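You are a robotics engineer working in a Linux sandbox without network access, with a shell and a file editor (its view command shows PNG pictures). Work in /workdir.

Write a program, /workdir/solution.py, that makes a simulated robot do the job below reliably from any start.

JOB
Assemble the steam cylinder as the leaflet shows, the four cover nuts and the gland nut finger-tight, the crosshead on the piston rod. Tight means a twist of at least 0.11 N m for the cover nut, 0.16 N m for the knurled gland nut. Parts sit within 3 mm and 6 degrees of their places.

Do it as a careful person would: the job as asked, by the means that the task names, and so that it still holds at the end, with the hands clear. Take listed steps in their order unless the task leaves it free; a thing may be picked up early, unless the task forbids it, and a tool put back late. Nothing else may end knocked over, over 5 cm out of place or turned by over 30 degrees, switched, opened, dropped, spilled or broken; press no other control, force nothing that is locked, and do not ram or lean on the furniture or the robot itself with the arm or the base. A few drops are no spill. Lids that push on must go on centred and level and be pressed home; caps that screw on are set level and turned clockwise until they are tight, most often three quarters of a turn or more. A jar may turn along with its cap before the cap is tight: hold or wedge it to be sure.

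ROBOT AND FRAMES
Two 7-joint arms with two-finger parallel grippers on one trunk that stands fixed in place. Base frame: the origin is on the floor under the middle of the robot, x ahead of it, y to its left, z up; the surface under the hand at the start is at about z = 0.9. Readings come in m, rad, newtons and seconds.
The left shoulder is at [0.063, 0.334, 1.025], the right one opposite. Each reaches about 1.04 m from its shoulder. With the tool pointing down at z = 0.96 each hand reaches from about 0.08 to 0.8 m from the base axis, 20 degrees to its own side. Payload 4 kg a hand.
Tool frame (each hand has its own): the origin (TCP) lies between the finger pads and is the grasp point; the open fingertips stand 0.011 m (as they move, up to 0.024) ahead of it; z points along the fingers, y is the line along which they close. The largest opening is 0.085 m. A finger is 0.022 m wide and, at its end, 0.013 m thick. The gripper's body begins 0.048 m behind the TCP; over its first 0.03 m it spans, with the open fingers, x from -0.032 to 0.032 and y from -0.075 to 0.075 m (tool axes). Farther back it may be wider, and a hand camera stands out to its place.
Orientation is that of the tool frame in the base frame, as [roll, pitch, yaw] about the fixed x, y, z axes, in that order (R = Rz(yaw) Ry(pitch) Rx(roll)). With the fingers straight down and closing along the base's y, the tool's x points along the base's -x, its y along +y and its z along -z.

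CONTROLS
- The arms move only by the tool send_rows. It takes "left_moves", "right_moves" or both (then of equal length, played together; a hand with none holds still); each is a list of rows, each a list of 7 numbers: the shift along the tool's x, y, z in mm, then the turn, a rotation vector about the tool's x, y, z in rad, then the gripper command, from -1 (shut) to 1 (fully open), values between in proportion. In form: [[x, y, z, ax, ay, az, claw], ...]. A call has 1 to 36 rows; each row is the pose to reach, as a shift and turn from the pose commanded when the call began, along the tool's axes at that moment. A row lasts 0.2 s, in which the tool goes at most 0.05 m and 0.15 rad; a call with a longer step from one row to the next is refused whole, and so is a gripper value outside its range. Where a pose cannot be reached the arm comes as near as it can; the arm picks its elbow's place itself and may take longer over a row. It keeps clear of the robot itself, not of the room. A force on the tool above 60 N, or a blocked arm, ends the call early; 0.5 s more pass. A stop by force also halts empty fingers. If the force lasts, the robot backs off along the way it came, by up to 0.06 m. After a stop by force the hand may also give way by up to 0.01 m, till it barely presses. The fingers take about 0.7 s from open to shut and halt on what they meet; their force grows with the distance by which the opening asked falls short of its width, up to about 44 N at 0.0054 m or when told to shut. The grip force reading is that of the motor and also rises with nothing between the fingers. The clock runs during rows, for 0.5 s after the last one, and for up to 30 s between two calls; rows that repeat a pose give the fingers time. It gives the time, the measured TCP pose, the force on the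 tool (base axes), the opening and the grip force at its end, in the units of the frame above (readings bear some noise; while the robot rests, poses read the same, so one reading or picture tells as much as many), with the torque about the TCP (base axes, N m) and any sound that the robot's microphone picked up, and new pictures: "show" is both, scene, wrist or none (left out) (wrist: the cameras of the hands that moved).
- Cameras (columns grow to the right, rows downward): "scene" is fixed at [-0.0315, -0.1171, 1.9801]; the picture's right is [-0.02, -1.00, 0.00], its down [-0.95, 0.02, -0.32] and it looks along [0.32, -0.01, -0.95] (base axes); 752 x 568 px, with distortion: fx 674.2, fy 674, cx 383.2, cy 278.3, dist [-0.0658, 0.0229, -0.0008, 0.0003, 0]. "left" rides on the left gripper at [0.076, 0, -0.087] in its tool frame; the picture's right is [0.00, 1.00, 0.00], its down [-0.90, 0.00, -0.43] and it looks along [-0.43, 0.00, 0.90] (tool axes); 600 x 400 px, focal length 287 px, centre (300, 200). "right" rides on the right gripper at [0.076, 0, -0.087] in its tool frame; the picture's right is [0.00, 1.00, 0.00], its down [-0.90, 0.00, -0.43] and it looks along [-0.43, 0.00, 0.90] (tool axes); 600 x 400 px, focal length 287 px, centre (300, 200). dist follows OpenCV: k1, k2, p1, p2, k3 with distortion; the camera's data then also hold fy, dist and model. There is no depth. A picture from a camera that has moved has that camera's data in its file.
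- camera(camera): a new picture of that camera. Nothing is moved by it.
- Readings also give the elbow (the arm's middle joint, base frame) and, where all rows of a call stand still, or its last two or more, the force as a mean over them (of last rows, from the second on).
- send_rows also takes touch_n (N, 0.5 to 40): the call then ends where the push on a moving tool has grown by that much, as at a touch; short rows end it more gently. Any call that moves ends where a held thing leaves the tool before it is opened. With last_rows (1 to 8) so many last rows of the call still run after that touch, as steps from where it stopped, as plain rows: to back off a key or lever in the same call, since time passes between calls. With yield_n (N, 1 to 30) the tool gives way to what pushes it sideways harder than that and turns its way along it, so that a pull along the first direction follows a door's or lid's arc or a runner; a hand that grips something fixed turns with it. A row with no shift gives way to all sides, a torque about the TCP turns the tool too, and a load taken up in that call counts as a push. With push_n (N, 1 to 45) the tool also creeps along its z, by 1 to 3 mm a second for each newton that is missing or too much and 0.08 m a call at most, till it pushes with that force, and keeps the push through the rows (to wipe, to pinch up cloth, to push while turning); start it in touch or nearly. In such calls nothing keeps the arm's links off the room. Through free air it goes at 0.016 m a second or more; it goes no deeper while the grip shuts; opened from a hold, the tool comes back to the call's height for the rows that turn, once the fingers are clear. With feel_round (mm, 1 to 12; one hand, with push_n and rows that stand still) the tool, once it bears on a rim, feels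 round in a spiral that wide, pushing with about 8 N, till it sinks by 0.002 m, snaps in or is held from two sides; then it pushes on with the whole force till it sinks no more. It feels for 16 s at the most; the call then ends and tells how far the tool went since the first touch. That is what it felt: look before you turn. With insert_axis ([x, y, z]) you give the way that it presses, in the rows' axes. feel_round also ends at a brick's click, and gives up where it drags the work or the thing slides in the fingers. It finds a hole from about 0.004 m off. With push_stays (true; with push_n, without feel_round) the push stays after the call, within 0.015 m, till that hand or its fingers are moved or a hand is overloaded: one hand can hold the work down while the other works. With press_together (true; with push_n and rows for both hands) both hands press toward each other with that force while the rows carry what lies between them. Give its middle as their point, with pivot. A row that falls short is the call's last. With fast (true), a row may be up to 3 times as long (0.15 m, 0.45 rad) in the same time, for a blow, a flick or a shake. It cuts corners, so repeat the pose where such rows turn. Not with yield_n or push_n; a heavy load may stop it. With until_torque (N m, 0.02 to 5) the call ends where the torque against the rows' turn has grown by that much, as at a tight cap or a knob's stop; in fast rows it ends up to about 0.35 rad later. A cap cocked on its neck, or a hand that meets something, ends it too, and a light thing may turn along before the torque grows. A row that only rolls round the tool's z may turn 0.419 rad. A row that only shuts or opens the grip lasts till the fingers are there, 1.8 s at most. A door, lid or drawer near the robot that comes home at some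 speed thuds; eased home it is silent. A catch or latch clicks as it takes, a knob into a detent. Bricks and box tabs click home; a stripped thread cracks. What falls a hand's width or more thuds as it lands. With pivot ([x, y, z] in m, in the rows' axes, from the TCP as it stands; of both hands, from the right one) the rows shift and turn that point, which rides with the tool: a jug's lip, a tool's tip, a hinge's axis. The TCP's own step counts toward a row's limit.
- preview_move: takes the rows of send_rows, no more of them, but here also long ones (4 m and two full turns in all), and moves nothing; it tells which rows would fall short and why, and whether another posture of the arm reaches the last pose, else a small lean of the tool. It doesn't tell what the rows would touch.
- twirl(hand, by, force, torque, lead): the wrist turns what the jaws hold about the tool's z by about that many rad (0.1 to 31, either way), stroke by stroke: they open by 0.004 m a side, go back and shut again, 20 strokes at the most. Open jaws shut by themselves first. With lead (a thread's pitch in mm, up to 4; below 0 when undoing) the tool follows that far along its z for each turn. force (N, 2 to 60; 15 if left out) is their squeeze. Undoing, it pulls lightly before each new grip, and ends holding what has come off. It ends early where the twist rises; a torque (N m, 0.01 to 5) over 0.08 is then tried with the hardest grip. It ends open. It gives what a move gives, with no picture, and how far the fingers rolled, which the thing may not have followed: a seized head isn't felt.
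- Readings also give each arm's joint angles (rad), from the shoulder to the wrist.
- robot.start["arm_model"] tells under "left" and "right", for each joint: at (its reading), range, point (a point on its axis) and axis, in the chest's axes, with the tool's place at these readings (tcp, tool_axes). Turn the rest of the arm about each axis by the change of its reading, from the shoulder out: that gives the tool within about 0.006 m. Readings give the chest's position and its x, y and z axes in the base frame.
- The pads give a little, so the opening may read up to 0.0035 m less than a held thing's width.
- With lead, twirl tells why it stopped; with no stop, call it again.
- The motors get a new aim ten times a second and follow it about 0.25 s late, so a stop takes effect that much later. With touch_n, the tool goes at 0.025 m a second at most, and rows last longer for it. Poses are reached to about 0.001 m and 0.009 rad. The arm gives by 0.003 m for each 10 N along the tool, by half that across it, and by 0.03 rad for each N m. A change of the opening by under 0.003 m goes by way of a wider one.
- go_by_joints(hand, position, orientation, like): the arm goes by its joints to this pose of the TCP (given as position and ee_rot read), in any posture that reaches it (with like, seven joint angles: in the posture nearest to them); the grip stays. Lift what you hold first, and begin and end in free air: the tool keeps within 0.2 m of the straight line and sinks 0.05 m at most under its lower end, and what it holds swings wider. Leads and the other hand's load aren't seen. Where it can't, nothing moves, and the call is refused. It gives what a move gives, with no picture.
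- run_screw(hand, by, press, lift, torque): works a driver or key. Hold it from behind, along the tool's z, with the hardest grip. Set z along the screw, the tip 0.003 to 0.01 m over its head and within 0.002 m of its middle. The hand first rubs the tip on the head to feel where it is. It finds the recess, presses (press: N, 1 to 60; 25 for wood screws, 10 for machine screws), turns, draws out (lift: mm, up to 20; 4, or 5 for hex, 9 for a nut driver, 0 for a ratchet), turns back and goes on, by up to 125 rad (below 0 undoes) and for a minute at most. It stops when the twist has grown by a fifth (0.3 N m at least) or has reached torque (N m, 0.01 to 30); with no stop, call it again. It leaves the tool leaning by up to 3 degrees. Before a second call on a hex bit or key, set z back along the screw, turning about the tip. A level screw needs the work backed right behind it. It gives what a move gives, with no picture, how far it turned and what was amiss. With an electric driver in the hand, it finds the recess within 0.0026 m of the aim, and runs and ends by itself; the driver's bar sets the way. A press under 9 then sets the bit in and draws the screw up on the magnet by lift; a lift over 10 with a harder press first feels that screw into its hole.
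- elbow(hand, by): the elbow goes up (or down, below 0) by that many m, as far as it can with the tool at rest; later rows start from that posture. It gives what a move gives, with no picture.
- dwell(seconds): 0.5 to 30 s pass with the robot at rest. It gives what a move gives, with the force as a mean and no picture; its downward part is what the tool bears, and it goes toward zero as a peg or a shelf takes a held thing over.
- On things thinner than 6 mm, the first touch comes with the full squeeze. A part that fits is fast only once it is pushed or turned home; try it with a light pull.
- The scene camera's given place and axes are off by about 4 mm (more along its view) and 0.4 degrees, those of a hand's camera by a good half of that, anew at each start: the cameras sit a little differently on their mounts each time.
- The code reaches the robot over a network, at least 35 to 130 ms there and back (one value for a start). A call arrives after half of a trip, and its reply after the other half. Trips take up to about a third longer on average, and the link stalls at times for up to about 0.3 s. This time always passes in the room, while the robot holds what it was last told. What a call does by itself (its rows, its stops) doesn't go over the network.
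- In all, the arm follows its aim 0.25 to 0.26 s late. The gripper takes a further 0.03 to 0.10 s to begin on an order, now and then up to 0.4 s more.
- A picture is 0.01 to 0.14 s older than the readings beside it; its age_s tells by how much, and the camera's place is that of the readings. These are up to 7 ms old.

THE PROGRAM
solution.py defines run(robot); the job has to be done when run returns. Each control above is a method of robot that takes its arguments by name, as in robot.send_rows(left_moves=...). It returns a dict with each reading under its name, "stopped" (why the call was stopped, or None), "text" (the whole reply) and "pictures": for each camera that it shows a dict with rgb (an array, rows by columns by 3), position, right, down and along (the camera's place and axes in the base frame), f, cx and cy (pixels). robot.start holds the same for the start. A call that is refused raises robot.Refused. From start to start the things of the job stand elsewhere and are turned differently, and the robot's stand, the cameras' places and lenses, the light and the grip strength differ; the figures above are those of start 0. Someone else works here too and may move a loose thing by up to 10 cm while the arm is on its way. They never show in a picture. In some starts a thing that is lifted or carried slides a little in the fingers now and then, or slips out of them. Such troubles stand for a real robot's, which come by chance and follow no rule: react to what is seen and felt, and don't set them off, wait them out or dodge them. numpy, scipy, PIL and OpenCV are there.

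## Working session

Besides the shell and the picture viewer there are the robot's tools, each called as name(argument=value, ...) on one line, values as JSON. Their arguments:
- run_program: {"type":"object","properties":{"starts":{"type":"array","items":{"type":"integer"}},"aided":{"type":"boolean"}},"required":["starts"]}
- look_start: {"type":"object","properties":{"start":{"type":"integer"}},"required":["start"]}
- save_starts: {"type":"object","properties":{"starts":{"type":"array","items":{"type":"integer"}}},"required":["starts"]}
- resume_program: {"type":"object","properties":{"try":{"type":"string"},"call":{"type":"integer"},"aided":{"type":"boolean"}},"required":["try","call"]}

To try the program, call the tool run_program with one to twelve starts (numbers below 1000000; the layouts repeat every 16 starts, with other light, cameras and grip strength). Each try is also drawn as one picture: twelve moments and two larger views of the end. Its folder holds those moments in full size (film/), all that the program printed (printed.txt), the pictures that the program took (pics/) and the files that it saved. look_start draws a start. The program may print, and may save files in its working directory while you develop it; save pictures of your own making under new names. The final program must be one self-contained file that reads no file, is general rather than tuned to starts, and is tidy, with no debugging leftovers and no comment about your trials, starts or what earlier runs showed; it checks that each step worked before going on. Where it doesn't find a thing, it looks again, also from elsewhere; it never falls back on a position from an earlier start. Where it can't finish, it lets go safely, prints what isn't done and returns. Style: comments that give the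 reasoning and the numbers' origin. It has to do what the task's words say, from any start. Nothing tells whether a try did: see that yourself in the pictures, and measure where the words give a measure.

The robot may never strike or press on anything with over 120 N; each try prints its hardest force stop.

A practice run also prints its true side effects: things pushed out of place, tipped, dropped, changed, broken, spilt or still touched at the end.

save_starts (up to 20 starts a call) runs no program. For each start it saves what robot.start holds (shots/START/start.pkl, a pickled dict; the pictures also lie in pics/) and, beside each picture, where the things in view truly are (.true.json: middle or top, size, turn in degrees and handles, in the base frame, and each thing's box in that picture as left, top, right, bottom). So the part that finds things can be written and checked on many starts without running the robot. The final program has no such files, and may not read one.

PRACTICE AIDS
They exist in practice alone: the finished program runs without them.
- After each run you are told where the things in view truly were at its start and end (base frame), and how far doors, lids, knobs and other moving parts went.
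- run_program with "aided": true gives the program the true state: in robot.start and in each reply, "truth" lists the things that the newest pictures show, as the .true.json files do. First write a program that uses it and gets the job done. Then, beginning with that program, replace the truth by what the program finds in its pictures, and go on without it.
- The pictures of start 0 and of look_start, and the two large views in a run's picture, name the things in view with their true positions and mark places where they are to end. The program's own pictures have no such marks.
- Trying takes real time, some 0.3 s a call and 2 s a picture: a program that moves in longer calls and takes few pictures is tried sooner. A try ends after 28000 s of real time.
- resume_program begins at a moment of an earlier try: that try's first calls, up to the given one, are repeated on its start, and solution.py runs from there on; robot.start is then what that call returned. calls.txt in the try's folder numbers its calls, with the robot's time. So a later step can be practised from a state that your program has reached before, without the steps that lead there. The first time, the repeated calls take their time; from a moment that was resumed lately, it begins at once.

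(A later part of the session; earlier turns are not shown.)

```bash
cd /workdir; cat src/d_arm.py src/e_grasp.py
```

```text
# --------------------------------------------------------------------------------------- arms

CAMERA_PLACE = np.array([0.076, 0, -0.087])     # in the tool frame, from the brief
CAMERA_SLANT = np.arcsin(0.43)                  # between its view and the fingers
WIDE_OPEN = 0.085
HIGH = BENCH_HEIGHT + 0.32      # fingertips above the tallest thing, the 265 mm leaflet


class Arm:
    """One arm with its gripper and camera. `aim` is the commanded pose, `tool` the measured one."""

    def __init__(self, robot, side, bench):
        self.robot, self.side, self.bench = robot, side, bench
        self.sign = 1 if side == "left" else -1     # the right arm's joints 1, 5, 7 count backwards
        model = robot.start["arm_model"][side]
        chest = np.array(robot.start["chest position"])
        base, shoulder, _, elbow, _, wrist, _ = np.array(model["point"]) + chest
        self.shoulder = np.r_[base[:2], shoulder[2]]
        self.upper, self.fore = length(elbow - shoulder), length(wrist - elbow)
        self.hand = length(model["tcp"] + chest - wrist)
        self.limits = np.array(model["range"])[:, 1]
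        self.held = None                            # the part in the fingers, placed in the tool frame
        self.pinch = self.held_width = self.source = None       # how it was taken, and from where
        self.poked = False                          # a fingertip may have been in a small part's hole
        self._read(robot.start)
        self.aim, self.opening = self.tool, WIDE_OPEN
        self.lens = Lens(robot.start["pictures"][side], self.tool)

    def _read(self, reply):
        def own(name):
            return np.array(reply[f"{self.side}_{name}"])
        self.tool = pose(own("position"), Rotation.from_euler("xyz", own("ee_rot")).as_matrix())
        self.force, self.torque = own("force"), own("torque")
        self.width, self.angles, self.elbow = float(own("gripper_width")), own("joint angles"), own("elbow")
        self.stopped = reply["stopped"]

    def joints(self, frames):
        """Joint angles for tool poses with the elbow straight up, and whether each is in reach.
        With the elbow up, no link but the hand comes down among the things on the bench."""
        frames = np.asarray(frames)
        wrist = frames[..., :3, 3] - self.hand * frames[..., :3, 2] - self.shoulder
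        span, bearing = length(wrist), np.arctan2(wrist[..., 1], wrist[..., 0])
        bend = np.arccos(np.clip((span ** 2 - self.upper ** 2 - self.fore ** 2)
                                 / (2 * self.upper * self.fore), -1, 1))
        lift = np.arccos(wrist[..., 2] / span) - np.arctan2(self.fore * np.sin(bend),
                                                            self.upper + self.fore * np.cos(bend))
        forearm = Rotation.from_euler("ZY", np.stack([bearing, lift + bend], -1)).as_matrix()
        rest = np.swapaxes(forearm, -1, -2) @ frames[..., :3, :3]
        twist = np.arctan2(rest[..., 1, 2], rest[..., 0, 2])
        nod = np.arccos(np.clip(rest[..., 2, 2], -1, 1))
        roll = np.arctan2(-rest[..., 2, 1], rest[..., 2, 0])
        # Margins to the joints' stops, to the stretched arm and to the straight wrist: near any
        # of them the arm swings its elbow out to keep up.
        fine = ((bend > 0.4) & (bend < self.limits[3] - 0.08) & (np.abs(twist) < 1.5) & (nod > 0.3)
                & (nod < self.limits[5] - 0.04) & (np.abs(roll) < self.limits[6] - 0.2))
        return np.stack([-self.sign * bearing, lift, 0 * lift, bend, self.sign * twist, nod,
                         self.sign * roll], -1), fine

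    def reaches(self, frames):
        return self.joints(frames)[1]

    def roll_of(self, frames):
        """The last joint's angle, counted about the tool's z."""
        return self.sign * self.joints(frames)[0][..., 6]

    def with_roll(self, frame, roll):
        return frame @ spun(roll - self.roll_of(frame))

    # ---- plain moves

    def _send(self, rows, **options):
        claw = np.clip(2 * self.opening / WIDE_OPEN - 1, -1, 1)
        rows = [[*map(float, row), float(claw)] for row in rows]
        self._read(self.robot.send_rows(**{f"{self.side}_moves": rows}, **options))

    def follow(self, frames, **options):
        """Pass through the poses, one per row. Tells whether the last one was come to."""
        for first in range(0, len(frames), 36):
            part, start = frames[first:first + 36], self.aim
            self._send([np.r_[within(start, frame[:3, 3]) / MM, turn_between(start, frame)]
                        for frame in part], **options)
            self.aim = part[-1]
            if self.stopped:
                self.aim = self.tool
                if "row's line" in self.stopped:    # after a touch the aim stays on the path
                    way = unit(part[-1][:3, 3] - start[:3, 3])
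                    self.aim = shifted(start, way * (way @ (self.tool - start)[:3, 3]))
                return False
        return True

    def line(self, goal, step=0.03, **options):
        """Go straight to a pose, `step` per row."""
        shift, twist = (goal - self.aim)[:3, 3], turn_between(self.aim, goal)
        count = max(1, int(np.ceil(max(length(shift) / step, length(twist) / 0.14))))
        return self.follow([shifted(self.aim, shift * part) @ pose(rotation=turn(twist * part))
                            for part in np.arange(1, count + 1) / count], **options)

    def shift(self, vector, **options):
        return self.line(shifted(self.aim, vector), **options)

    def grip(self, opening):
        self.opening = opening
        self._send([np.zeros(6)])
        if self.stopped:
            self.aim = self.tool

    def settle(self, goal, point=np.zeros(3)):
        """Go to a pose and nudge till a point that rides with the tool is right, seen from above:
        friction in the joints leaves the hand up to 1 mm off."""
        offset = np.zeros(3)
        for _ in range(5):
            self.line(shifted(goal, offset), step=0.01)
            error = (carried(goal, point) - carried(self.tool, point)) * (1, 1, 0)
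            if length(error) < 0.5 * MM:
                break
            offset = 0.5 * offset + 0.8 * error

    def touch(self, way, force):
        """Shift by `way` at 10 mm/s, at most till the push has grown by `force`; True at a touch."""
        return not self.shift(way, step=2 * MM, touch_n=force)

    def feel_round(self, force):
        """Push down and spiral out to 4 mm, till the held part finds its way on."""
        self._send([np.zeros(6)] * 2, push_n=force, feel_round=4)
        self.aim = self.tool

    def rub(self, way, force):
        """Shift by `way` at 10 mm/s while pressing along the fingers."""
        self.shift(way, step=2 * MM, push_n=force)
        self.aim = self.tool

    def withdraw(self, distance):
        if distance > MM:
            self.line(backed(self.aim, distance), step=0.012)

    def holds(self):
        return abs(self.width - self.held_width) < 3.5 * MM

    def check_hold(self):
        if not self.holds():
            raise Trouble(f"the {self.held.shape.name} has slipped out of the fingers")

    def release(self):
        self.held = None
        self.grip(self.pinch.opening)

    def unwind(self, goal):
        """Roll back to a pose on the same axis; the last joint never goes through its stop."""
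        self.roll(self.roll_of(goal) - self.roll_of(self.aim), within(self.aim, goal[:3, 3])[2])
        if length((self.aim - goal)[:3, 3]) > 0.3 * MM or length(turn_between(self.aim, goal)) > 0.004:
            self.line(goal)

    def twist(self, readings):
        """The torque against a clockwise roll, as the mean of readings that scatter by 0.03 N m."""
        torques = [self.torque]
        while len(torques) < readings:
            self._read(self.robot.dwell(seconds=0.5))
            torques.append(self.torque)
        return -np.mean(torques, 0) @ self.tool[:3, 2]

    def roll(self, angle, sink=0.0, **options):
        """Turn about the fingers' axis, sinking along it. A row that hardly shifts may turn 0.419 rad."""
        count = 1 + int(abs(angle) / (0.41 if abs(sink) < 0.3 * MM * abs(angle) else 0.14))
        self._send([np.array([0, 0, sink / MM, 0, 0, angle]) * (row + 1) / count
                    for row in range(count)], **options)
        self.aim = self.tool if self.stopped else self.aim @ pose(sink * Z, turn(angle * Z))
        return not self.stopped

    def look(self):
        return View(self.robot.camera(camera=self.side)["pictures"][self.side], self.lens, self.width)

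    # ---- planned moves

    def cloud(self):
        """Points on the hand and on what it holds, as in hand_points."""
        hand = hand_points(max(self.opening, self.width))
        if self.held is None:
            return hand
        load = carried(self.held.frame, self.held.shape.skin)
        return np.vstack([hand, np.c_[load, np.full(len(load), 2 * MM)]])

    def _leg(self, start, end):
        """Rows along a straight line, with the last joint turning evenly, never through its stop."""
        rolls = self.roll_of([start, end])
        shift = (end - start)[:3, 3]
        swing = length(end[:3, 2] - start[:3, 2]) + abs(rolls[1] - rolls[0])
        count = max(1, int(np.ceil(max(length(shift) / 0.04, swing / 0.13))))
        while True:
            frames = [self.with_roll(pointed(shifted(start, shift * part),
                                             unit(start[:3, 2] + (end - start)[:3, 2] * part)),
                                     rolls[0] + (rolls[1] - rolls[0]) * part)
                      for part in np.arange(1, count) / count] + [end]
            if max(length(turn_between(a, b)) for a, b in zip([start] + frames, frames)) < 0.147:
                return frames
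            count += 1 + count // 8

    def _raised(self, frame, height, like=None):
        """A pose with the fingers down above `frame`, drawn in toward the shoulder till in reach.
        Its last joint stands as at `frame`, or at `like`."""
        roll = np.clip(self.roll_of(frame if like is None else like), -2.8, 2.8)
        place = frame[:3, 3] - frame[:3, 2] * np.clip(height - frame[2, 3], 0, 0.1)
        place[2] = max(place[2], height)
        towards = unit((self.shoulder - place) * (1, 1, 0))
        options = [self.with_roll(pose(place + towards * pull, FINGERS_DOWN), roll)
                   for pull in np.arange(0, 0.2, 0.02)]
        return options[np.argmax(self.reaches(options))]

    def _rows(self, corners, cloud, room):
        """Rows from corner to corner, or None if they leave the arm's reach or come nearer than
        `room` to anything."""
        frames = [frame for a, b in zip(corners, corners[1:]) if not np.allclose(a, b, atol=1e-4)
                  for frame in self._leg(a, b)] or corners[-1:]
        if not self.reaches(frames[-1:] + frames[1:]).all():
            return None
        poses = np.array([(shifted(b, (a - b)[:3, 3] / 2) @ pose(rotation=turn(turn_between(b, a) / 2)), b)
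                          for a, b in zip(corners[:1] + frames, frames)]).reshape(-1, 4, 4)
        # At speed the hand cuts corners. So it needs more room once it is no longer over either
        # end, and takes half steps where it has little.
        away = np.min([length(poses[:, :2, 3] - end[:2, 3]) for end in (corners[0], corners[-1])], 0)
        rooms = self.bench.clearance(poses, cloud)
        if (rooms < np.minimum(room + np.maximum(away - 0.05, 0) / 8, 0.018)).any():
            return None
        return list(poses[(rooms < 0.012) | (np.arange(len(poses)) % 2 == 1)])

    def route(self, goal):
        """The lowest way to the goal that stays in reach and clear of all things, or None."""
        cloud, ends = self.cloud(), (self.aim, goal)
        room = min(0.008, self.bench.clearance(ends, cloud).min() - MM)
        lowest = self.bench.headroom + cloud[:, 2].max()
        heights = lowest + np.array([0, 0.045, 0.09, 0.13, 0.17, 0.22])
        direct = length((goal - self.aim)[:2, 3]) < 0.08 or min(end[2, 3] for end in ends) > lowest
        for corners in [[]] * int(direct) + [[self._raised(end, height) for end in ends] for height in heights]:
            frames = self._rows([self.aim, *corners, goal], cloud, room)
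            if frames:
                return frames
        for room in (room, min(room, 3 * MM)):
            exits = [self._way_out(end, heights, cloud, room) for end in ends]
            frames = all(exits) and self._rows([self.aim, *exits[0], *exits[1][::-1], goal], cloud, room)
            if frames:
                return frames
        return None

    def _way_out(self, end, heights, cloud, room):
        """Corners from a pose to one high up near the body, or None. Far out the arm cannot rise
        above the leaflet, and in a tight place the hand has to edge out before it may turn."""
        firsts = [end, backed(end, 0.06)] + [shifted(end, rise * Z + 0.02 * heading(side * 45 * DEG))
                                             for rise in (0.08, 0.03) for side in range(8)]
        for first in (first for first in firsts if self._rows([end, first], cloud, room)):
            for height, aside in itertools.product(heights, (0, 0.12, -0.12)):
                corners = [first, self._raised(first, height),
                           self._raised(pose((0.27, end[1, 3] + aside, HIGH), FINGERS_DOWN), HIGH, end)]
                if self._rows([end, *corners], cloud, room):
                    return corners
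        return None

    def travel(self, goal):
        """Go to the goal by a clear route and come to rest; False if there is no such route."""
        frames = self.route(goal)
        if frames is None:
            return False
        frames.append(goal)
        for first in range(0, len(frames), 24):
            if not self.follow(frames[first:first + 24]):
                raise Trouble(f"the {self.side} arm was stopped on its way: {self.stopped}")
            if self.elbow_drift() > 0.06:
                self._read(self.robot.elbow(hand=self.side, by=0.3))
        if length((self.tool - goal)[:3, 3]) > 2.5 * MM or length(turn_between(self.tool, goal)) > 0.02:
            self.aim = self.tool                    # the commanded pose was not quite the one believed
            self.line(goal)
        return True

    def elbow_drift(self):
        """How far the elbow is from straight up. It wanders as the arm follows rows."""
        bearing, lift = self.joints(self.aim)[0][:2]
        return length(self.shoulder - self.elbow
                      + self.upper * (np.sin(lift) * heading(-self.sign * bearing) + np.cos(lift) * Z))

    def straighten(self):
        """Take the posture that `joints` expects. The hand strays meanwhile, so it must be high up."""
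        angles = self.joints(self.aim)[0]
        if np.abs(self.angles - angles).max() > 0.4:
            try:
                self._read(self.robot.go_by_joints(
                    hand=self.side, position=self.aim[:3, 3].tolist(), like=angles.tolist(),
                    orientation=Rotation.from_matrix(self.aim[:3, :3]).as_euler("xyz").tolist()))
            except self.robot.Refused:      # nothing has moved; raising the elbow does most of it
                self._read(self.robot.elbow(hand=self.side, by=0.3))

    def viewpoints(self, target, azimuth, distance, slant=CAMERA_SLANT):
        """Tool poses in reach that show the target, the nearest first to the view asked for:
        from `distance`, facing `azimuth`, at `slant` from straight down."""
        options = []
        for swing, tip, back in itertools.product(np.arange(-60, 61, 20) * DEG,
                                                  np.array([0, -12, 12]) * DEG, (0, 0.04, -0.04, 0.08)):
            rotation = turn((azimuth + swing) * Z) @ turn((CAMERA_SLANT - slant - tip) * Y) @ FINGERS_DOWN
            # The target is put 6 degrees above the picture's middle, well clear of the fingers.
            sight = turn((6 * DEG - CAMERA_SLANT) * Y) @ Z * (distance + back)
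            options.append((abs(swing) + 2 * abs(tip) + 6 * abs(back),
                            pose(target - rotation @ (CAMERA_PLACE + sight), rotation)))
        frames = np.array([frame for _, frame in sorted(options, key=lambda option: option[0])])
        return frames[self.reaches(frames)]

    def look_at(self, target, azimuth, distance, slant):
        """A picture of the target from about the view asked for, or None if there is none to be had."""
        for frame in self.viewpoints(target, azimuth, distance, slant):
            # The piston, 145 mm high, may not have been found yet.
            if (frame[2, 3] > self.bench.height + 0.17 and self.bench.clearance([frame], self.cloud())[0] > 0.012
                    and self.travel(frame)):
                return self.look()
        return None

    def unfold(self):
        """From wherever the hand starts, with the bench still unknown, to a high pose near the body."""
        inward = unit((self.shoulder - self.aim[:3, 3]) * (1, 1, 0))
        self.shift(0.03 * inward + max(0, HIGH - 0.02 - self.aim[2, 3]) * Z)
        self.line(self.with_roll(pose((0.27, self.sign * 0.25, HIGH), FINGERS_DOWN),
                                 np.clip(self.sign * self.angles[6], -2.5, 2.5)))
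        self.straighten()

    def park(self):
        """Go up beside the own shoulder, where the other arm never comes."""
        place = np.r_[self.shoulder[:2] + (0.15, self.sign * 0.22), HIGH]
        if length(self.aim[:3, 3] - place) > 0.01 and not self.travel(
                self.with_roll(pose(place, FINGERS_DOWN), np.clip(self.roll_of(self.aim), -2.5, 2.5))):
            raise Trouble(f"the {self.side} arm has no clear way back")
        self.straighten()


# ------------------------------------------------------------------------------------- grasps

HOVER = 0.07            # the hand looks at a part from this far back before it takes it
STEEPEST = 52 * DEG     # the most that the fingers are leaned
CROSSING = 0.25         # how far a hand goes past the robot's middle, well short of the parked arm


class Pinch:
    """Two faces `width` apart by which a part can be held. Their middle is `height` above its
    underside and `radius` off its axis, toward one of the `bearings` along which the fingers close.
    The fingertips reach `bite` past it. Given in mm and degrees."""

    def __init__(self, height, width, bite, bearings, radius=0, steady=True):
        self.height, self.width, self.bite, self.radius = np.array([height, width, bite, radius]) * MM
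        self.bearings = np.array(bearings) * DEG
        self.steady = steady                    # good enough to fit the part with
        self.opening = self.width + 9 * MM      # on the way in


AROUND = range(0, 180, 15)
PINCHES = {
    # The gasket is wider than the hand opens: it is taken across its band, between two holes.
    GASKET: [Pinch(1, 32.7, 6, [quarter + off for quarter in range(0, 360, 90) for off in (0, -15, 15)], 45.65)],
    # By the rod; if the piston lies, close to its heavy end or by that.
    PISTON: [Pinch(112, 14, 18, AROUND), Pinch(47, 14, 9, AROUND, steady=False),
             Pinch(12, 60, 7, AROUND, steady=False)],
    COVER: [Pinch(32, 34, 9, AROUND)],          # by the stuffing box
    NUT: [Pinch(4, 17, 2.7, (0, 60, 120)), Pinch(4, 19.6, 2.7, AROUND, steady=False)],
    BUSH: [Pinch(4, 24, 2.7, AROUND)],
    RING: [Pinch(4, 24, 2.7, AROUND)],
    GLAND: [Pinch(7.5, 45, 3, AROUND)],
    # Fingers that come aslant meet the crosshead's slippers, which are wider than its body.
    CROSSHEAD: [Pinch(38, 22, 10, [90]), Pinch(38, 44, 10, [0]), Pinch(34, 25.2, 10, [90], steady=False),
                Pinch(7, 25.6, 8, AROUND, steady=False)],
}


class Grasp:
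    """A tool pose at which an arm takes a part. A `square` one leaves the part level and well
    inside the left hand, ready to be fitted; any other only serves to move it somewhere better.
    With one that `stands`, the hand can lean far enough to set the part upright."""

    def __init__(self, arm, pinch, tool, square, stands, cost):
        self.arm, self.pinch, self.tool = arm, pinch, tool
        self.square, self.stands, self.cost = square, stands, cost


def is_upright(part):
    return lean_of(part.frame) < 3 * DEG


def landed(part, height):
    """How a part comes to rest when it is let go on level ground."""
    frame = pointed(part.frame, Z) if lean_of(part.frame) < part.shape.rights else part.frame
    middle = part.middle * (1, 1, 0) + (height + part.shape.depth(frame[:3, :3])) * Z
    return Thing(part.shape, pose(middle - frame[:3, :3] @ part.shape.middle, frame[:3, :3]))


def workable(arm, tools):
    """Whether the arm can be at each pose and also hover behind it."""
    tools = np.asarray(tools)
    return (arm.reaches(tools) & arm.reaches(backed(tools, HOVER))
            & (arm.sign * tools[..., 1, 3] > -CROSSING) & (tools[..., 2, 2] < -np.cos(STEEPEST)))


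def attitudes(arm, part):
    """The plain grasp along each bearing, and the same with the hand pitched about that line."""
    shape = part.shape
    for pinch in PINCHES[shape]:
        # A tall part would swing in its usual pinch, or reach into the palm, if the hand were pitched.
        plain_only = pinch.steady and shape.height > 0.05 and pinch.width < 0.03
        pitches = [0] if plain_only else np.arange(-135, 136, 7.5) * DEG
        for bearing, flip, pitch in itertools.product(pinch.bearings, (-1, 1), pitches):
            contact = part.frame @ pose(
                pinch.radius * heading(bearing) + pinch.height * Z,
                turn((bearing + flip * np.pi / 2) * Z) @ FINGERS_DOWN @ turn(pitch * Y))
            tool, steep = backed(contact, fingertip(pinch.width) - pinch.bite), np.pi - lean_of(contact)
            if steep < STEEPEST and workable(arm, tool):
                square = (arm.side == "left" and abs(pitch) < DEG and pinch.steady
                          and (is_upright(part) or shape in (GASKET, COVER)))
                swing = abs(arm.roll_of(tool) - arm.roll_of(arm.aim))
                stands = abs(pitch) < STEEPEST + shape.rights - 4 * DEG
                cost = ((abs(pitch) + steep / 2) / (15 * DEG) + 0.15 * swing + 2 * (not pinch.steady)
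                        + 6 * (not stands) + 2 * (arm.side == "right"))
                yield Grasp(arm, pinch, tool, square, stands, cost)


def variants(plain):
    """The grasp with the part off the middle of the pads, or less deep between them."""
    thin = plain.pinch.radius > 0       # the pads' edges ride over the gasket unless they reach well below it
    for slide, shallow in itertools.product(np.array([0, -3, 3, -6, 6]) * MM,
                                            np.linspace(0, 3 * MM if thin else 4 * MM, 4)):
        square = plain.square and abs(slide) < 5 * MM and (shallow < 2 * MM or thin)
        yield Grasp(plain.arm, plain.pinch, plain.tool @ pose((slide, 0, -shallow)), square, plain.stands,
                    plain.cost + (abs(slide) / 3 + shallow) / MM + 6 * (not square))


def side_room(tool, cloud, bench, but):
    """How far, 4, 2 or 1 mm, the hand may be off sideways on its way in to a pose; else 0."""
    for room in (4 * MM, 2 * MM, MM):
        if all(bench.clearance([shifted(backed(tool, back), room * side) for side in (X, -X, Y, -Y)],
                               cloud, but).min() > 0.3 * MM for back in (0, 0.008, 0.02, 0.04, HOVER)):
            return room
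    return 0


def fits_round(grasp, part):
    """Whether the pads can close on their faces without the hand meeting the rest of the part."""
    hand = hand_points(grasp.pinch.width)[:, :3]
    gaps = part.distance(carried(grasp.tool, hand))
    return gaps[hand[:, 2] < -0.03].min() > 3 * MM and (part.shape is GASKET or gaps.min() > -1.5 * MM)


def best_grasp(arms, part, bench, only_square=False):
    """The cheapest grasp with room for the hand, open and shut, and with the part in view; or None.
    A unit of cost is 15 degrees of pitch, 3 mm off the pads' middle or 1 mm less depth."""
    best = None
    plains = [plain for arm in arms for plain in attitudes(arm, part) if plain.square or not only_square]
    for plain, failed in itertools.product(plains, bench.mishaps):
        plain.cost += 3 * (length((failed - plain.tool)[:3, 3]) < 0.015
                           and np.abs(np.diag(failed[:3, :3].T @ plain.tool[:3, :3])).min() > np.cos(25 * DEG))
    for plain in sorted(plains, key=lambda plain: plain.cost):
        cloud = hand_points(plain.pinch.opening, plain.pinch.width)
        options = [grasp for grasp in variants(plain) if (grasp.square or not only_square)
                   and (best is None or grasp.cost < best.cost)]
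        if not options or bench.clearance([backed(plain.tool, 4 * MM)], cloud, [part])[0] < -6 * MM:
            continue
        eye = carried(backed(plain.tool, HOVER), CAMERA_PLACE)
        hidden = bench.hides(carried(part.frame, part.shape.skin[::11]), eye, [part]).mean()
        for grasp in sorted(options, key=lambda grasp: grasp.cost):
            grasp.cost += 8 * hidden
            if ((best is None or grasp.cost < best.cost) and workable(grasp.arm, grasp.tool)
                    and fits_round(grasp, part) and bench.clearance([grasp.tool], cloud, [part])[0] > 0.7 * MM):
                room = side_room(grasp.tool, cloud, bench, [part])
                grasp.cost += 8 * MM / room - 2 if room else np.inf
                if grasp.cost < (best.cost if best else np.inf):
                    best = grasp
    return best


def room_on_way_in(tools, cloud, bench, but, backs=(0, 0.02, 0.045, HOVER)):
    """For each pose, the least room that the hand has while it comes in along its fingers."""
    room = np.full(len(tools), np.inf)
    for back, first in itertools.product(backs, range(0, len(tools), 50)):
        open_ = first + np.flatnonzero(room[first:first + 50] > 0)
        if len(open_):
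            room[open_] = np.minimum(room[open_], bench.clearance(backed(tools[open_], back), cloud, but))
    return room


def drags(arms, part, bench, chance):
    """For a part that the fingers cannot get round: an arm, a pose with a corner of its shut fingertips
    on the part or in its hole, and the 30 mm shift that draws the part into the open. The best come first;
    `chance` decides between plans about as good, so that one that has failed is not repeated for ever."""
    column = part.middle + np.arange(0, part.shape.reach, 0.5 * MM)[:, None] * Z
    top, cloud = column[part.distance(column) <= 0][-1], hand_points(0.0)
    corners = lattice((-TIP_HALF, TIP_HALF), (-TIP_THICK, TIP_THICK), fingertip(0.0) / MM) * MM
    # Rolled aslant to its lean, the tip has one corner lowest, with both its edges rising from there.
    angles = np.arange(18) * 20 * DEG + chance.uniform(0, 20 * DEG)
    rotations = [turn(side * Z) @ turn(lean * DEG * Y) @ turn((roll + quarter) * DEG * Z) @ FINGERS_DOWN
                 for side, lean, roll, quarter in itertools.product(angles, (25, 38, 50), (30, 60), (0, 90, 180, 270))]
    tools = np.array([pose(top - rotation @ corners[(corners @ rotation[2]).argmin()], rotation)
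                      for rotation in rotations])
    tools = tools[np.any([workable(arm, tools) for arm in arms], 0)]
    rooms = room_on_way_in(tools, cloud, bench, [part])
    tools, rooms = tools[rooms > 0], rooms[rooms > 0]
    body = carried(part.frame, part.shape.skin) + 2 * MM * Z
    around = lattice(spread(0.04, 0.01), spread(0.04, 0.01), bench.height + np.array([0.004, 0.1]))
    plans = []
    for way in 0.03 * heading(angles) if len(tools) else ():
        blocked = np.mean([np.clip(-bench.distance(body + way * share, [part]).min(), 0, 0.01)
                           for share in (0.2, 0.6, 1)])
        crowded = np.mean(bench.distance(around + (top + way) * (1, 1, 0), [part]) < 0)
        ends = tools + pose(way) - pose()
        room = np.min([rooms, room_on_way_in((tools + ends) / 2, cloud, bench, [part], [2 * MM]),
                       room_on_way_in(ends, cloud, bench, [part])], 0)
        # The unit is 1 mm of room, which counts up to 4 mm. As much is lost for each 3 % of the ground
        # round the goal that is taken up, or 0.3 mm that the part would run into something. A hand that
        # leans the way it goes has its steep side against the hole's rim, and gains up to 2.5.
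        worth = (np.minimum(room / MM, 4) - crowded / 0.03 - blocked / (0.3 * MM)
                 - 3.3 * tools[:, :3, 2] @ unit(way) + chance.uniform(0, 1, len(tools)))
        plans += [(worth[number] + (arm.side == "left"), arm, tools[number], way) for arm in arms
                  for number in np.flatnonzero((room > 0) & workable(arm, tools) & workable(arm, ends))]
    return [plan[1:] for plan in sorted(plans, key=lambda plan: -plan[0])[:20]]
```

```bash
cd /workdir; cat dev/dbg.py dev/lg.py dev/ed.py; python3 dev/lg.py 036_start234 200 600 200
```

```text
# ================= development only
import pickle, time, traceback, resource
_print = print
def print(*a):
    _print(f"[{RB.last['time']:.0f}]", *a, flush=True)
np.set_printoptions(precision=1, suppress=True, linewidth=250)
TN = {'piston with rod':PISTON,'copper gasket':GASKET,'back cover':COVER,'neck bush':BUSH,'packing ring':RING,'crosshead':CROSSHEAD,'cover nut':NUT,'knurled gland nut':GLAND}
LOG = None
def log(*a):
    LOG.write(f"[{RB.last['time']:.0f}] " + ' '.join(f'{x:.2f}' if isinstance(x, float) else str(x) for x in a) + '\n'); LOG.flush()
class Rb:
    def __init__(s, robot):
        s.r, s.start, s.Refused, s.last, s.truth, s.n, s.pic = robot, robot.start, robot.Refused, robot.start, [], 0, 0
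    def __getattr__(s, n):
        def f(**k):
            r = getattr(s.r, n)(**k); s.n += 1
            if n == 'camera':
                s.truth = r.get('truth') or []; s.pic += 1
            else:
                s.last = r
                snd = [l for l in r['text'].split('\n') if 'sound' in l.lower() or 'heard' in l.lower()]
                if snd: log('   SOUND', s.n, snd)
                if r['stopped'] or n not in ('send_rows', 'dwell', 'elbow'):
                    h = 'left' if 'left_moves' in k or k.get('hand') == 'left' else 'right'
                    log('   call', s.n, n, h, {a: b for a, b in k.items() if not a.endswith('moves') and n == 'send_rows'}, (r['stopped'] or '').replace('stopped in ', '').replace('(left hand): ', '').split(';')[0].replace('the force on the tool changed by as much as was asked', 'TOUCH')[:60], 'F', np.array(r[h + '_force']), 'at', np.array(r[h + '_position']) / MM)
            return r
        return f
def truth_of(thing):
    T = [t for t in RB.truth if TN.get(t['name']) is thing.shape]
    if not T: return 'truth -'
    t = min(T, key=lambda t: length(thing.middle - t['centre']))
    return f"true-est {(t['centre'] - thing.middle) / MM} tilt {t['tilt']} dyaw {wrapped(t['yaw'] - yaw_of(thing.frame) / DEG, thing.shape.period / DEG) if thing.shape.period else 0:.0f} z {t['foot_top_z'][0]}"
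def wrap(cls, name, after=None, before=None):
    old = getattr(cls, name)
    def new(self, *a, **k):
        if before: before(self, *a, **k)
        r = old(self, *a, **k)
        if after: after(self, r, *a, **k)
        return r
    setattr(cls, name, new)
def rel(job, thing): return f"{thing.shape.name.split()[-1]}{((thing.middle - job.cylinder.frame[:3, 3]) / MM).round().astype(int).tolist()}{'T%.0f' % (lean_of(thing.frame) / DEG) if lean_of(thing.frame) > .05 else ''} {thing.score:.2f}"
def note(job, what, *a):
    arm = job.left
    if what == 'grip':
        seen, view = a; h = np.linalg.inv(view.tool) @ seen.frame
        log('grip', seen.shape.name, float(seen.score), 'pic', RB.pic, 'd', (h - arm.held.frame)[:3, 3] / MM, 'turn', turn_between(pose(rotation=arm.held.frame[:3, :3].T), pose(rotation=h[:3, :3].T)) / -DEG, truth_of(seen), 'w', arm.width / MM)
    elif what == 'seated':
        seen, part = a; log('seated', part.shape.name, float(seen.score), (seen.middle - part.middle) / MM, float(lean_of(seen.frame) / DEG), truth_of(part))
    elif what == 'slide': log('slide gate', a[0] / MM, 'gap', a[1] / MM, 'F', arm.force)
    elif what == 'measure': log('measure', a[0].shape.name, float(a[0].score), (a[0].middle - a[1].middle) / MM)
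    elif what == 'drag':
        p, ar, tool, way = a; log('drag', rel(job, p), ar.side, 'z', tool[:3, 2] * 100, 'x', tool[:3, 0] * 100, 'way', way / MM, 'cpu', time.process_time())
    elif what == 'proud':
        if a[0] > .003: arm.look()
        log('proud', a[0] / MM, [(t['name'], t['centre'], t['tilt']) for t in RB.truth if a[0] > .003 and t['centre'][2] > 1.0 and t['name'] in ('neck bush', 'packing ring')])
    else: log(what, *[round(x, 3) if isinstance(x, float) else x for x in a], 'tq', float(arm.torque[2]), 'F', arm.force, 'w', arm.width / MM, 'g', RB.last['left_grip_force'], 'roll', float(arm.roll_of(arm.tool)))
Station.note = note
wrap(Station, 'sight', lambda j, r, arm, p: log('sight', rel(j, p), 'pic', RB.pic, 'moved', r / MM, truth_of(p)))
def stock_log(j, r, views, middle, half):
    T = {(t['name'], tuple(t['centre'])): t for v in views for t in getattr(v, 'truth', []) if t['name'] in TN}.values()
    known = [p for p in j.bench.things if p.shape.name in [s.name for s in PARTS]]
    def match(p, t): return TN[t['name']].name == p.shape.name and length(p.middle - t['centre']) < (.005 if p.shape.reach < .05 else .015)
    old = getattr(j, 'old', [])
    log('stock', RB.pic, ' '.join(rel(j, p) for p in j.loose() if not any(length(p.middle - o) < .002 for o in old)), 'missing', [s.name for s in PARTS if j.missing(s)],
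        'UNSEEN', [(t['name'], ((t['centre'] - j.cylinder.frame[:3, 3]) / MM).round().astype(int).tolist(), t['tilt']) for t in T if not any(match(p, t) for p in known)],
        'GHOST', [rel(j, p) for p in j.loose() if (np.abs(p.middle - middle)[:2] < half).all() and not any(match(p, t) for t in T)])
    j.old = [p.middle for p in j.loose()]
wrap(Station, 'take_stock', stock_log)
wrap(Station, 'find_fixtures', lambda j, r: log('fixtures', j.cylinder.score, j.leaflet.score, 'pics', RB.pic))
wrap(Station, 'survey', lambda j, r: log('survey', j.cylinder.frame[:3, 3] / MM, yaw_of(j.cylinder.frame) / DEG, rel(j, j.leaflet), [rel(j, t) for t in j.bench.things if t.shape is BOARD], 'cpu', time.process_time(), 'MB', resource.getrusage(0).ru_maxrss // 1024))
wrap(Station, 'take', lambda j, r, p, g: log('took', r, g.arm.width / MM), lambda j, p, g: log('take', rel(j, p), g.arm.side, 'cost', float(g.cost), 'lean', float(180 - lean_of(g.tool) / DEG), 'cpu', time.process_time()))
wrap(Station, 'set_down', lambda j, r, arm: log('set down', rel(j, r)))
_trouble = Trouble.__init__
def _t(s, m, place=None):
    _trouble(s, m, place); log('TROUBLE', m, 'pic', RB.pic, 'call', RB.n)
Trouble.__init__ = _t
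import os
_attempt = Assembly.attempt
def attempt(self, *a):
    try: return _attempt(self, *a)
    except Hopeless: raise
    except Exception:
        _print(traceback.format_exc()); raise
Assembly.attempt = attempt
START = int(os.getcwd().rsplit('start', 1)[-1]) if 'start' in os.getcwd() else -1
_look = Arm.look
def look(self):
    pic = self.robot.camera(camera=self.side)['pictures'][self.side]
    v = View(pic, self.lens, self.width); v.n, v.side, v.truth = RB.pic, self.side, RB.truth
    v.raw = dict(pic, rgb=cv2.imencode('.png', pic['rgb'])[1]); return v
Arm.look = look
def dump(j, views, *a):
    if j.fitted or getattr(j, 'dumps', 0):
        pickle.dump(dict(things=[(t.shape.name, t.frame, t in j.fitted) for t in j.bench.things], args=a, lens={x.side: (x.lens.mount, x.lens.error) for x in j.arms},
                     views=[(v.raw, v.side, v.opening, v.n, v.truth) for v in views]), open(f'stock{RB.pic}.pkl', 'wb'))
    j.dumps = 1
wrap(Station, 'take_stock', None, dump)
_run = run
def run(robot):
    global RB, LOG
    RB, LOG = Rb(robot), open('log.txt', 'w')
    try:
        _run(RB)
    finally:
        log('end cpu', time.process_time(), 'MB', resource.getrusage(0).ru_maxrss // 1024, 'pics', RB.pic, 'calls', RB.n)
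import sys,re
# usage: lg.py run t0 t1 [width]
run,t0,t1=sys.argv[1],float(sys.argv[2]),float(sys.argv[3]); w=int(sys.argv[4]) if len(sys.argv)>4 else 200
for l in open(f'/workdir/runs/{run}/log.txt'):
    m=re.match(r'\[(\d+)\] +(\w+)',l)
    if not m or not t0<=int(m[1])<=t1: continue
    if m[2] in('slide','measure','seated','grip','took','stroke','tight') and len(sys.argv)<6: continue
    if m[2]=='sight' and len(sys.argv)<6: continue
    l=l.replace(" missing []","").replace(" UNSEEN []","").replace(" GHOST []","").replace('np.float64','').replace('send_rows ','').replace('cover nut','nut').replace('packing ring','ring')
    l=re.sub(r' cpu [\d.]+','',l); l=re.sub(r'(\d\.\d\d)\d+',r'\1',l); l=re.sub(r' +',' ',l)
    if m[2]=='call' and ('go_by' in l or "'touch_n': (" in l) and len(sys.argv)<6: continue
    print(l.rstrip()[:w])
def sub(f, a, b, n=1):
    s=open(f).read(); assert s.count(a)>=1, (f,a); assert n!=1 or s.count(a)==1,(f,a,s.count(a)); open(f,'w').write(s.replace(a,b))
def cut(f, a, b, new):
    s=open(f).read(); i=s.index(a); j=s.index(b,i) if b else len(s); open(f,'w').write(s[:i]+new+s[j:])
A,B,C,W,D,E,F,G=['/workdir/src/'+f+'.py' for f in 'a_head b_shapes c_view c_wfit d_arm e_grasp f_station g_job'.split()]
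[203] take nut[-68, -121, 9]T48 0.57 left cost 13.61 lean 10.92
[235] set down nut[7, 135, 4] 1.00
[235] take nut[4, -111, 4] 0.72 left cost 0.21 lean 0.00
[265] set down nut[122, 100, 4] 1.00
[265] take nut[98, -1, 4] 0.72 left cost 12.39 lean 15.00
[282] call 138 left {'touch_n': 4} row 7 TOUCH F [0.3 0. 1.1] at [558.4 230.5 925.9]
[297] set down nut[187, 100, 4] 1.00
[297] take cover[88, 307, 22] 0.69 left cost 0.00 lean 0.02
[311] call 156 left {} row 6 the held thing left the tool F [ 0. 0.2 -1.4] at [ 549. 536.8 1025.2]
[311] TROUBLE the back cover has slipped out of the fingers pic 37 call 156
[340] stock 41 nut[7, 135, 4] 1.00 nut[122, 100, 4] 1.00 nut[187, 100, 4] 1.00 cover[92, 305, 22] 0.76
[340] take cover[92, 305, 22] 0.76 left cost 0.02 lean 0.02
[349] call 175 left {'touch_n': 4} row 4 TOUCH F [-2.3 0.5 -0.8] at [553. 536.6 954.8]
[349] TROUBLE the fingers could not get round the back cover pic 43 call 175
[372] stock 47
[372] take cover[93, 305, 22] 0.75 left cost 0.06 lean 0.03
[386] TROUBLE the back cover has slipped out of the fingers pic 50 call 196
[408] stock 54
[408] take cover[93, 304, 22] 0.76 left cost 0.08 lean 0.03
[424] SOUND 218 ['heard: thud']
[424] call 218 left {} row 5 the held thing left the tool F [-0.7 -0.7 -0.8] at [ 552.4 533.1 1115.9]
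[424] TROUBLE the left arm was stopped on its way: stopped in row 5 (left hand): the held thing left the tool; the commanded pose is now the measured one pic 57 call 218
[446] stock 61 cover[98, 297, 22] 0.74
[446] take cover[98, 297, 22] 0.74 left cost 0.06 lean 0.02
[459] call 238 left {} row 1 the held thing left the tool F [ 0.3 -0.7 0.3] at [ 554.5 527.4 1021. ]
[459] TROUBLE the left arm was stopped on its way: stopped in row 1 (left hand): the held thing left the tool; the commanded pose is now the measured one pic 64 call 238
[481] stock 68 cover[92, 297, 22] 0.76
[481] take cover[92, 297, 22] 0.76 left cost 0.06 lean 0.03
[496] call 258 left {} row 1 the held thing left the tool F [ 1.2 0.5 -0.3] at [ 548.8 526.6 1020.7]
[496] TROUBLE the left arm was stopped on its way: stopped in row 1 (left hand): the held thing left the tool; the commanded pose is now the measured one pic 71 call 258
[518] stock 75 cover[89, 300, 22] 0.76
[518] take cover[89, 300, 22] 0.76 left cost 0.08 lean 0.02
[532] call 278 left {} row 1 the held thing left the tool F [-0.5 -0.3 0.2] at [ 546.1 530.9 1015.1]
[532] TROUBLE the left arm was stopped on its way: stopped in row 1 (left hand): the held thing left the tool; the commanded pose is now the measured one pic 78 call 278
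[554] stock 82 cover[81, 305, 22] 0.75
[554] take cover[81, 305, 22] 0.75 left cost 0.07 lean 0.02
[567] call 297 left {} row 6 the held thing left the tool F [ 0. -1. -1.2] at [ 537.7 535.3 1023.3]
[567] TROUBLE the back cover has slipped out of the fingers pic 85 call 297
[572] end MB 377 pics 85 calls 299
```

```bash
cd /workdir; python3 dev/lg.py 036_start234 296 600 220 all | grep -v "stock\|go_by"; ls runs/036_start234 runs/036_start234/pics | head -40; sed -n 150,160p runs/036_start234/calls.txt | cut -c1-400
```

```text
[297] set down nut[187, 100, 4] 1.00
[297] take cover[88, 307, 22] 0.69 left cost 0.00 lean 0.02
[301] sight cover[88, 307, 22] 0.69 pic 35 moved 0.69 true-est [-0.8 -0.3 0.1] tilt 0 dyaw 0 z 0.9
[305] sight cover[88, 307, 22] 0.66 pic 36 moved 0.33 true-est [-1. -0.4 0.2] tilt 0 dyaw 0 z 0.9
[309] grip back cover 0.69 pic 37 d [-0.4 -0. 0.1] turn [ 0.2 -0.3 0.2] true-est [-0.2 -0.3 1.2] tilt 0 dyaw 0 z 0.9 w 34.60
[311] call 156 left {} row 6 the held thing left the tool F [ 0. 0.2 -1.4] at [ 549. 536.8 1025.2]
[311] TROUBLE the back cover has slipped out of the fingers pic 37 call 156
[340] take cover[92, 305, 22] 0.76 left cost 0.02 lean 0.02
[344] sight cover[93, 305, 22] 0.68 pic 42 moved 0.18 true-est [-0.2 0.3 0. ] tilt 0 dyaw -0 z 0.9
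[347] sight cover[93, 305, 22] 0.71 pic 43 moved 0.31 true-est [-0.3 0.2 0.1] tilt 0 dyaw -0 z 0.9
[349] call 175 left {'touch_n': 4} row 4 TOUCH F [-2.3 0.5 -0.8] at [553. 536.6 954.8]
[349] TROUBLE the fingers could not get round the back cover pic 43 call 175
[372] take cover[93, 305, 22] 0.75 left cost 0.06 lean 0.03
[376] sight cover[93, 305, 22] 0.69 pic 48 moved 0.19 true-est [-0.5 0.3 0. ] tilt 0 dyaw -0 z 0.9
[379] sight cover[93, 305, 22] 0.72 pic 49 moved 0.35 true-est [-0.7 0.2 0.1] tilt 0 dyaw -0 z 0.9
[384] grip back cover 0.68 pic 50 d [-1. 0.1 0.3] turn [-0. 0.2 0.1] true-est [-0.6 0.4 0.3] tilt 0 dyaw -0 z 0.9 w 34.40
[386] TROUBLE the back cover has slipped out of the fingers pic 50 call 196
[408] take cover[93, 304, 22] 0.76 left cost 0.08 lean 0.03
[413] sight cover[93, 304, 22] 0.70 pic 55 moved 0.16 true-est [-0.9 0.1 0. ] tilt 0 dyaw -0 z 0.9
[416] sight cover[93, 304, 22] 0.71 pic 56 moved 0.34 true-est [-1.1 -0.1 0.1] tilt 0 dyaw 0 z 0.9
[420] grip back cover 0.68 pic 57 d [-1.3 0.1 0.2] turn [ 0.1 -0.2 0.3] true-est [-0.3 -0.1 0.2] tilt 0 dyaw 0 z 0.9 w 34.40
[422] took True 34.40
[424] SOUND 218 ['heard: thud']
[424] call 218 left {} row 5 the held thing left the tool F [-0.7 -0.7 -0.8] at [ 552.4 533.1 1115.9]
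[424] TROUBLE the left arm was stopped on its way: stopped in row 5 (left hand): the held thing left the tool; the commanded pose is now the measured one pic 57 call 218
[446] take cover[98, 297, 22] 0.74 left cost 0.06 lean 0.02
[449] sight cover[98, 297, 22] 0.69 pic 62 moved 0.27 true-est [-0.8 0. 0. ] tilt 0 dyaw 0 z 0.9
[452] sight cover[98, 297, 22] 0.70 pic 63 moved 0.26 true-est [-0.8 -0.1 0.2] tilt 0 dyaw 0 z 0.9
[456] grip back cover 0.68 pic 64 d [-1.3 0.1 0.1] turn [-0. -0. 0.1] true-est [-0.9 0.1 0.2] tilt 0 dyaw 0 z 0.9 w 34.40
[458] took True 34.40
[459] call 238 left {} row 1 the held thing left the tool F [ 0.3 -0.7 0.3] at [ 554.5 527.4 1021. ]
[459] TROUBLE the left arm was stopped on its way: stopped in row 1 (left hand): the held thing left the tool; the commanded pose is now the measured one pic 64 call 238
[481] take cover[92, 297, 22] 0.76 left cost 0.06 lean 0.03
[485] sight cover[92, 297, 22] 0.69 pic 69 moved 0.18 true-est [-0.8 -0.4 0. ] tilt 0 dyaw -0 z 0.9
[488] sight cover[92, 297, 22] 0.73 pic 70 moved 0.25 true-est [-0.8 -0.6 0.1] tilt 0 dyaw -0 z 0.9
[493] grip back cover 0.70 pic 71 d [-1.2 0. 0.3] turn [ 0.1 -0. 0.2] true-est [-1.3 -0.5 0.2] tilt 0 dyaw -0 z 0.9 w 34.60
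[495] took True 34.60
[496] call 258 left {} row 1 the held thing left the tool F [ 1.2 0.5 -0.3] at [ 548.8 526.6 1020.7]
[496] TROUBLE the left arm was stopped on its way: stopped in row 1 (left hand): the held thing left the tool; the commanded pose is now the measured one pic 71 call 258
[518] take cover[89, 300, 22] 0.76 left cost 0.08 lean 0.02
[522] sight cover[89, 300, 22] 0.70 pic 76 moved 0.41 true-est [-1.1 0.2 0. ] tilt 0 dyaw 1 z 0.9
[525] sight cover[89, 300, 22] 0.70 pic 77 moved 0.42 true-est [-1.1 -0.1 0.2] tilt 0 dyaw 0 z 0.9
[529] grip back cover 0.68 pic 78 d [-1.3 0. 0.2] turn [ 0.1 -0.1 0.3] true-est [-0.3 0.3 0.2] tilt 0 dyaw 1 z 0.9 w 34.40
[531] took True 34.40
[532] call 278 left {} row 1 the held thing left the tool F [-0.5 -0.3 0.2] at [ 546.1 530.9 1015.1]
[532] TROUBLE the left arm was stopped on its way: stopped in row 1 (left hand): the held thing left the tool; the commanded pose is now the measured one pic 78 call 278
[554] take cover[81, 305, 22] 0.75 left cost 0.07 lean 0.02
[558] sight cover[81, 305, 22] 0.70 pic 83 moved 0.21 true-est [ 0.1 -0.3 -0.1] tilt 0 dyaw 0 z 0.9
[561] sight cover[82, 305, 22] 0.73 pic 84 moved 0.51 true-est [-0.2 -0.2 0. ] tilt 0 dyaw 0 z 0.9
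[565] grip back cover 0.69 pic 85 d [-1. 0.2 0.3] turn [-0.3 0.2 0.1] true-est [-0.3 -0.1 0.2] tilt 0 dyaw 0 z 0.9 w 34.50
[567] call 297 left {} row 6 the held thing left the tool F [ 0. -1. -1.2] at [ 537.7 535.3 1023.3]
[567] TROUBLE the back cover has slipped out of the fingers pic 85 call 297
[572] end MB 377 pics 85 calls 299
runs/036_start234:
calls.txt
film
film.png
log.txt
pics
printed.txt
solution.py
stock41.pkl
stock47.pkl
stock54.pkl
stock61.pkl
stock68.pkl
stock75.pkl
stock82.pkl

runs/036_start234/pics:
000_left.json
000_left.png
000_right.json
000_right.png
000_scene.json
000_scene.png
007_left.json
007_left.png
009_right.json
009_right.png
016_left.json
016_left.png
018_left.json
018_left.png
021_left.json
021_left.png
023_left.json
023_left.png
027_left.json
027_left.png
031_left.json
031_left.png
033_left.json
150 304.6 s send_rows
151 304.6 s camera
152 305.5 s send_rows
153 307.6 s send_rows
154 309.1 s send_rows
155 309.1 s camera
156 311.4 s send_rows
157 312.6 s send_rows
158 318.1 s send_rows
159 321.8 s send_rows
160 323.3 s elbow
```

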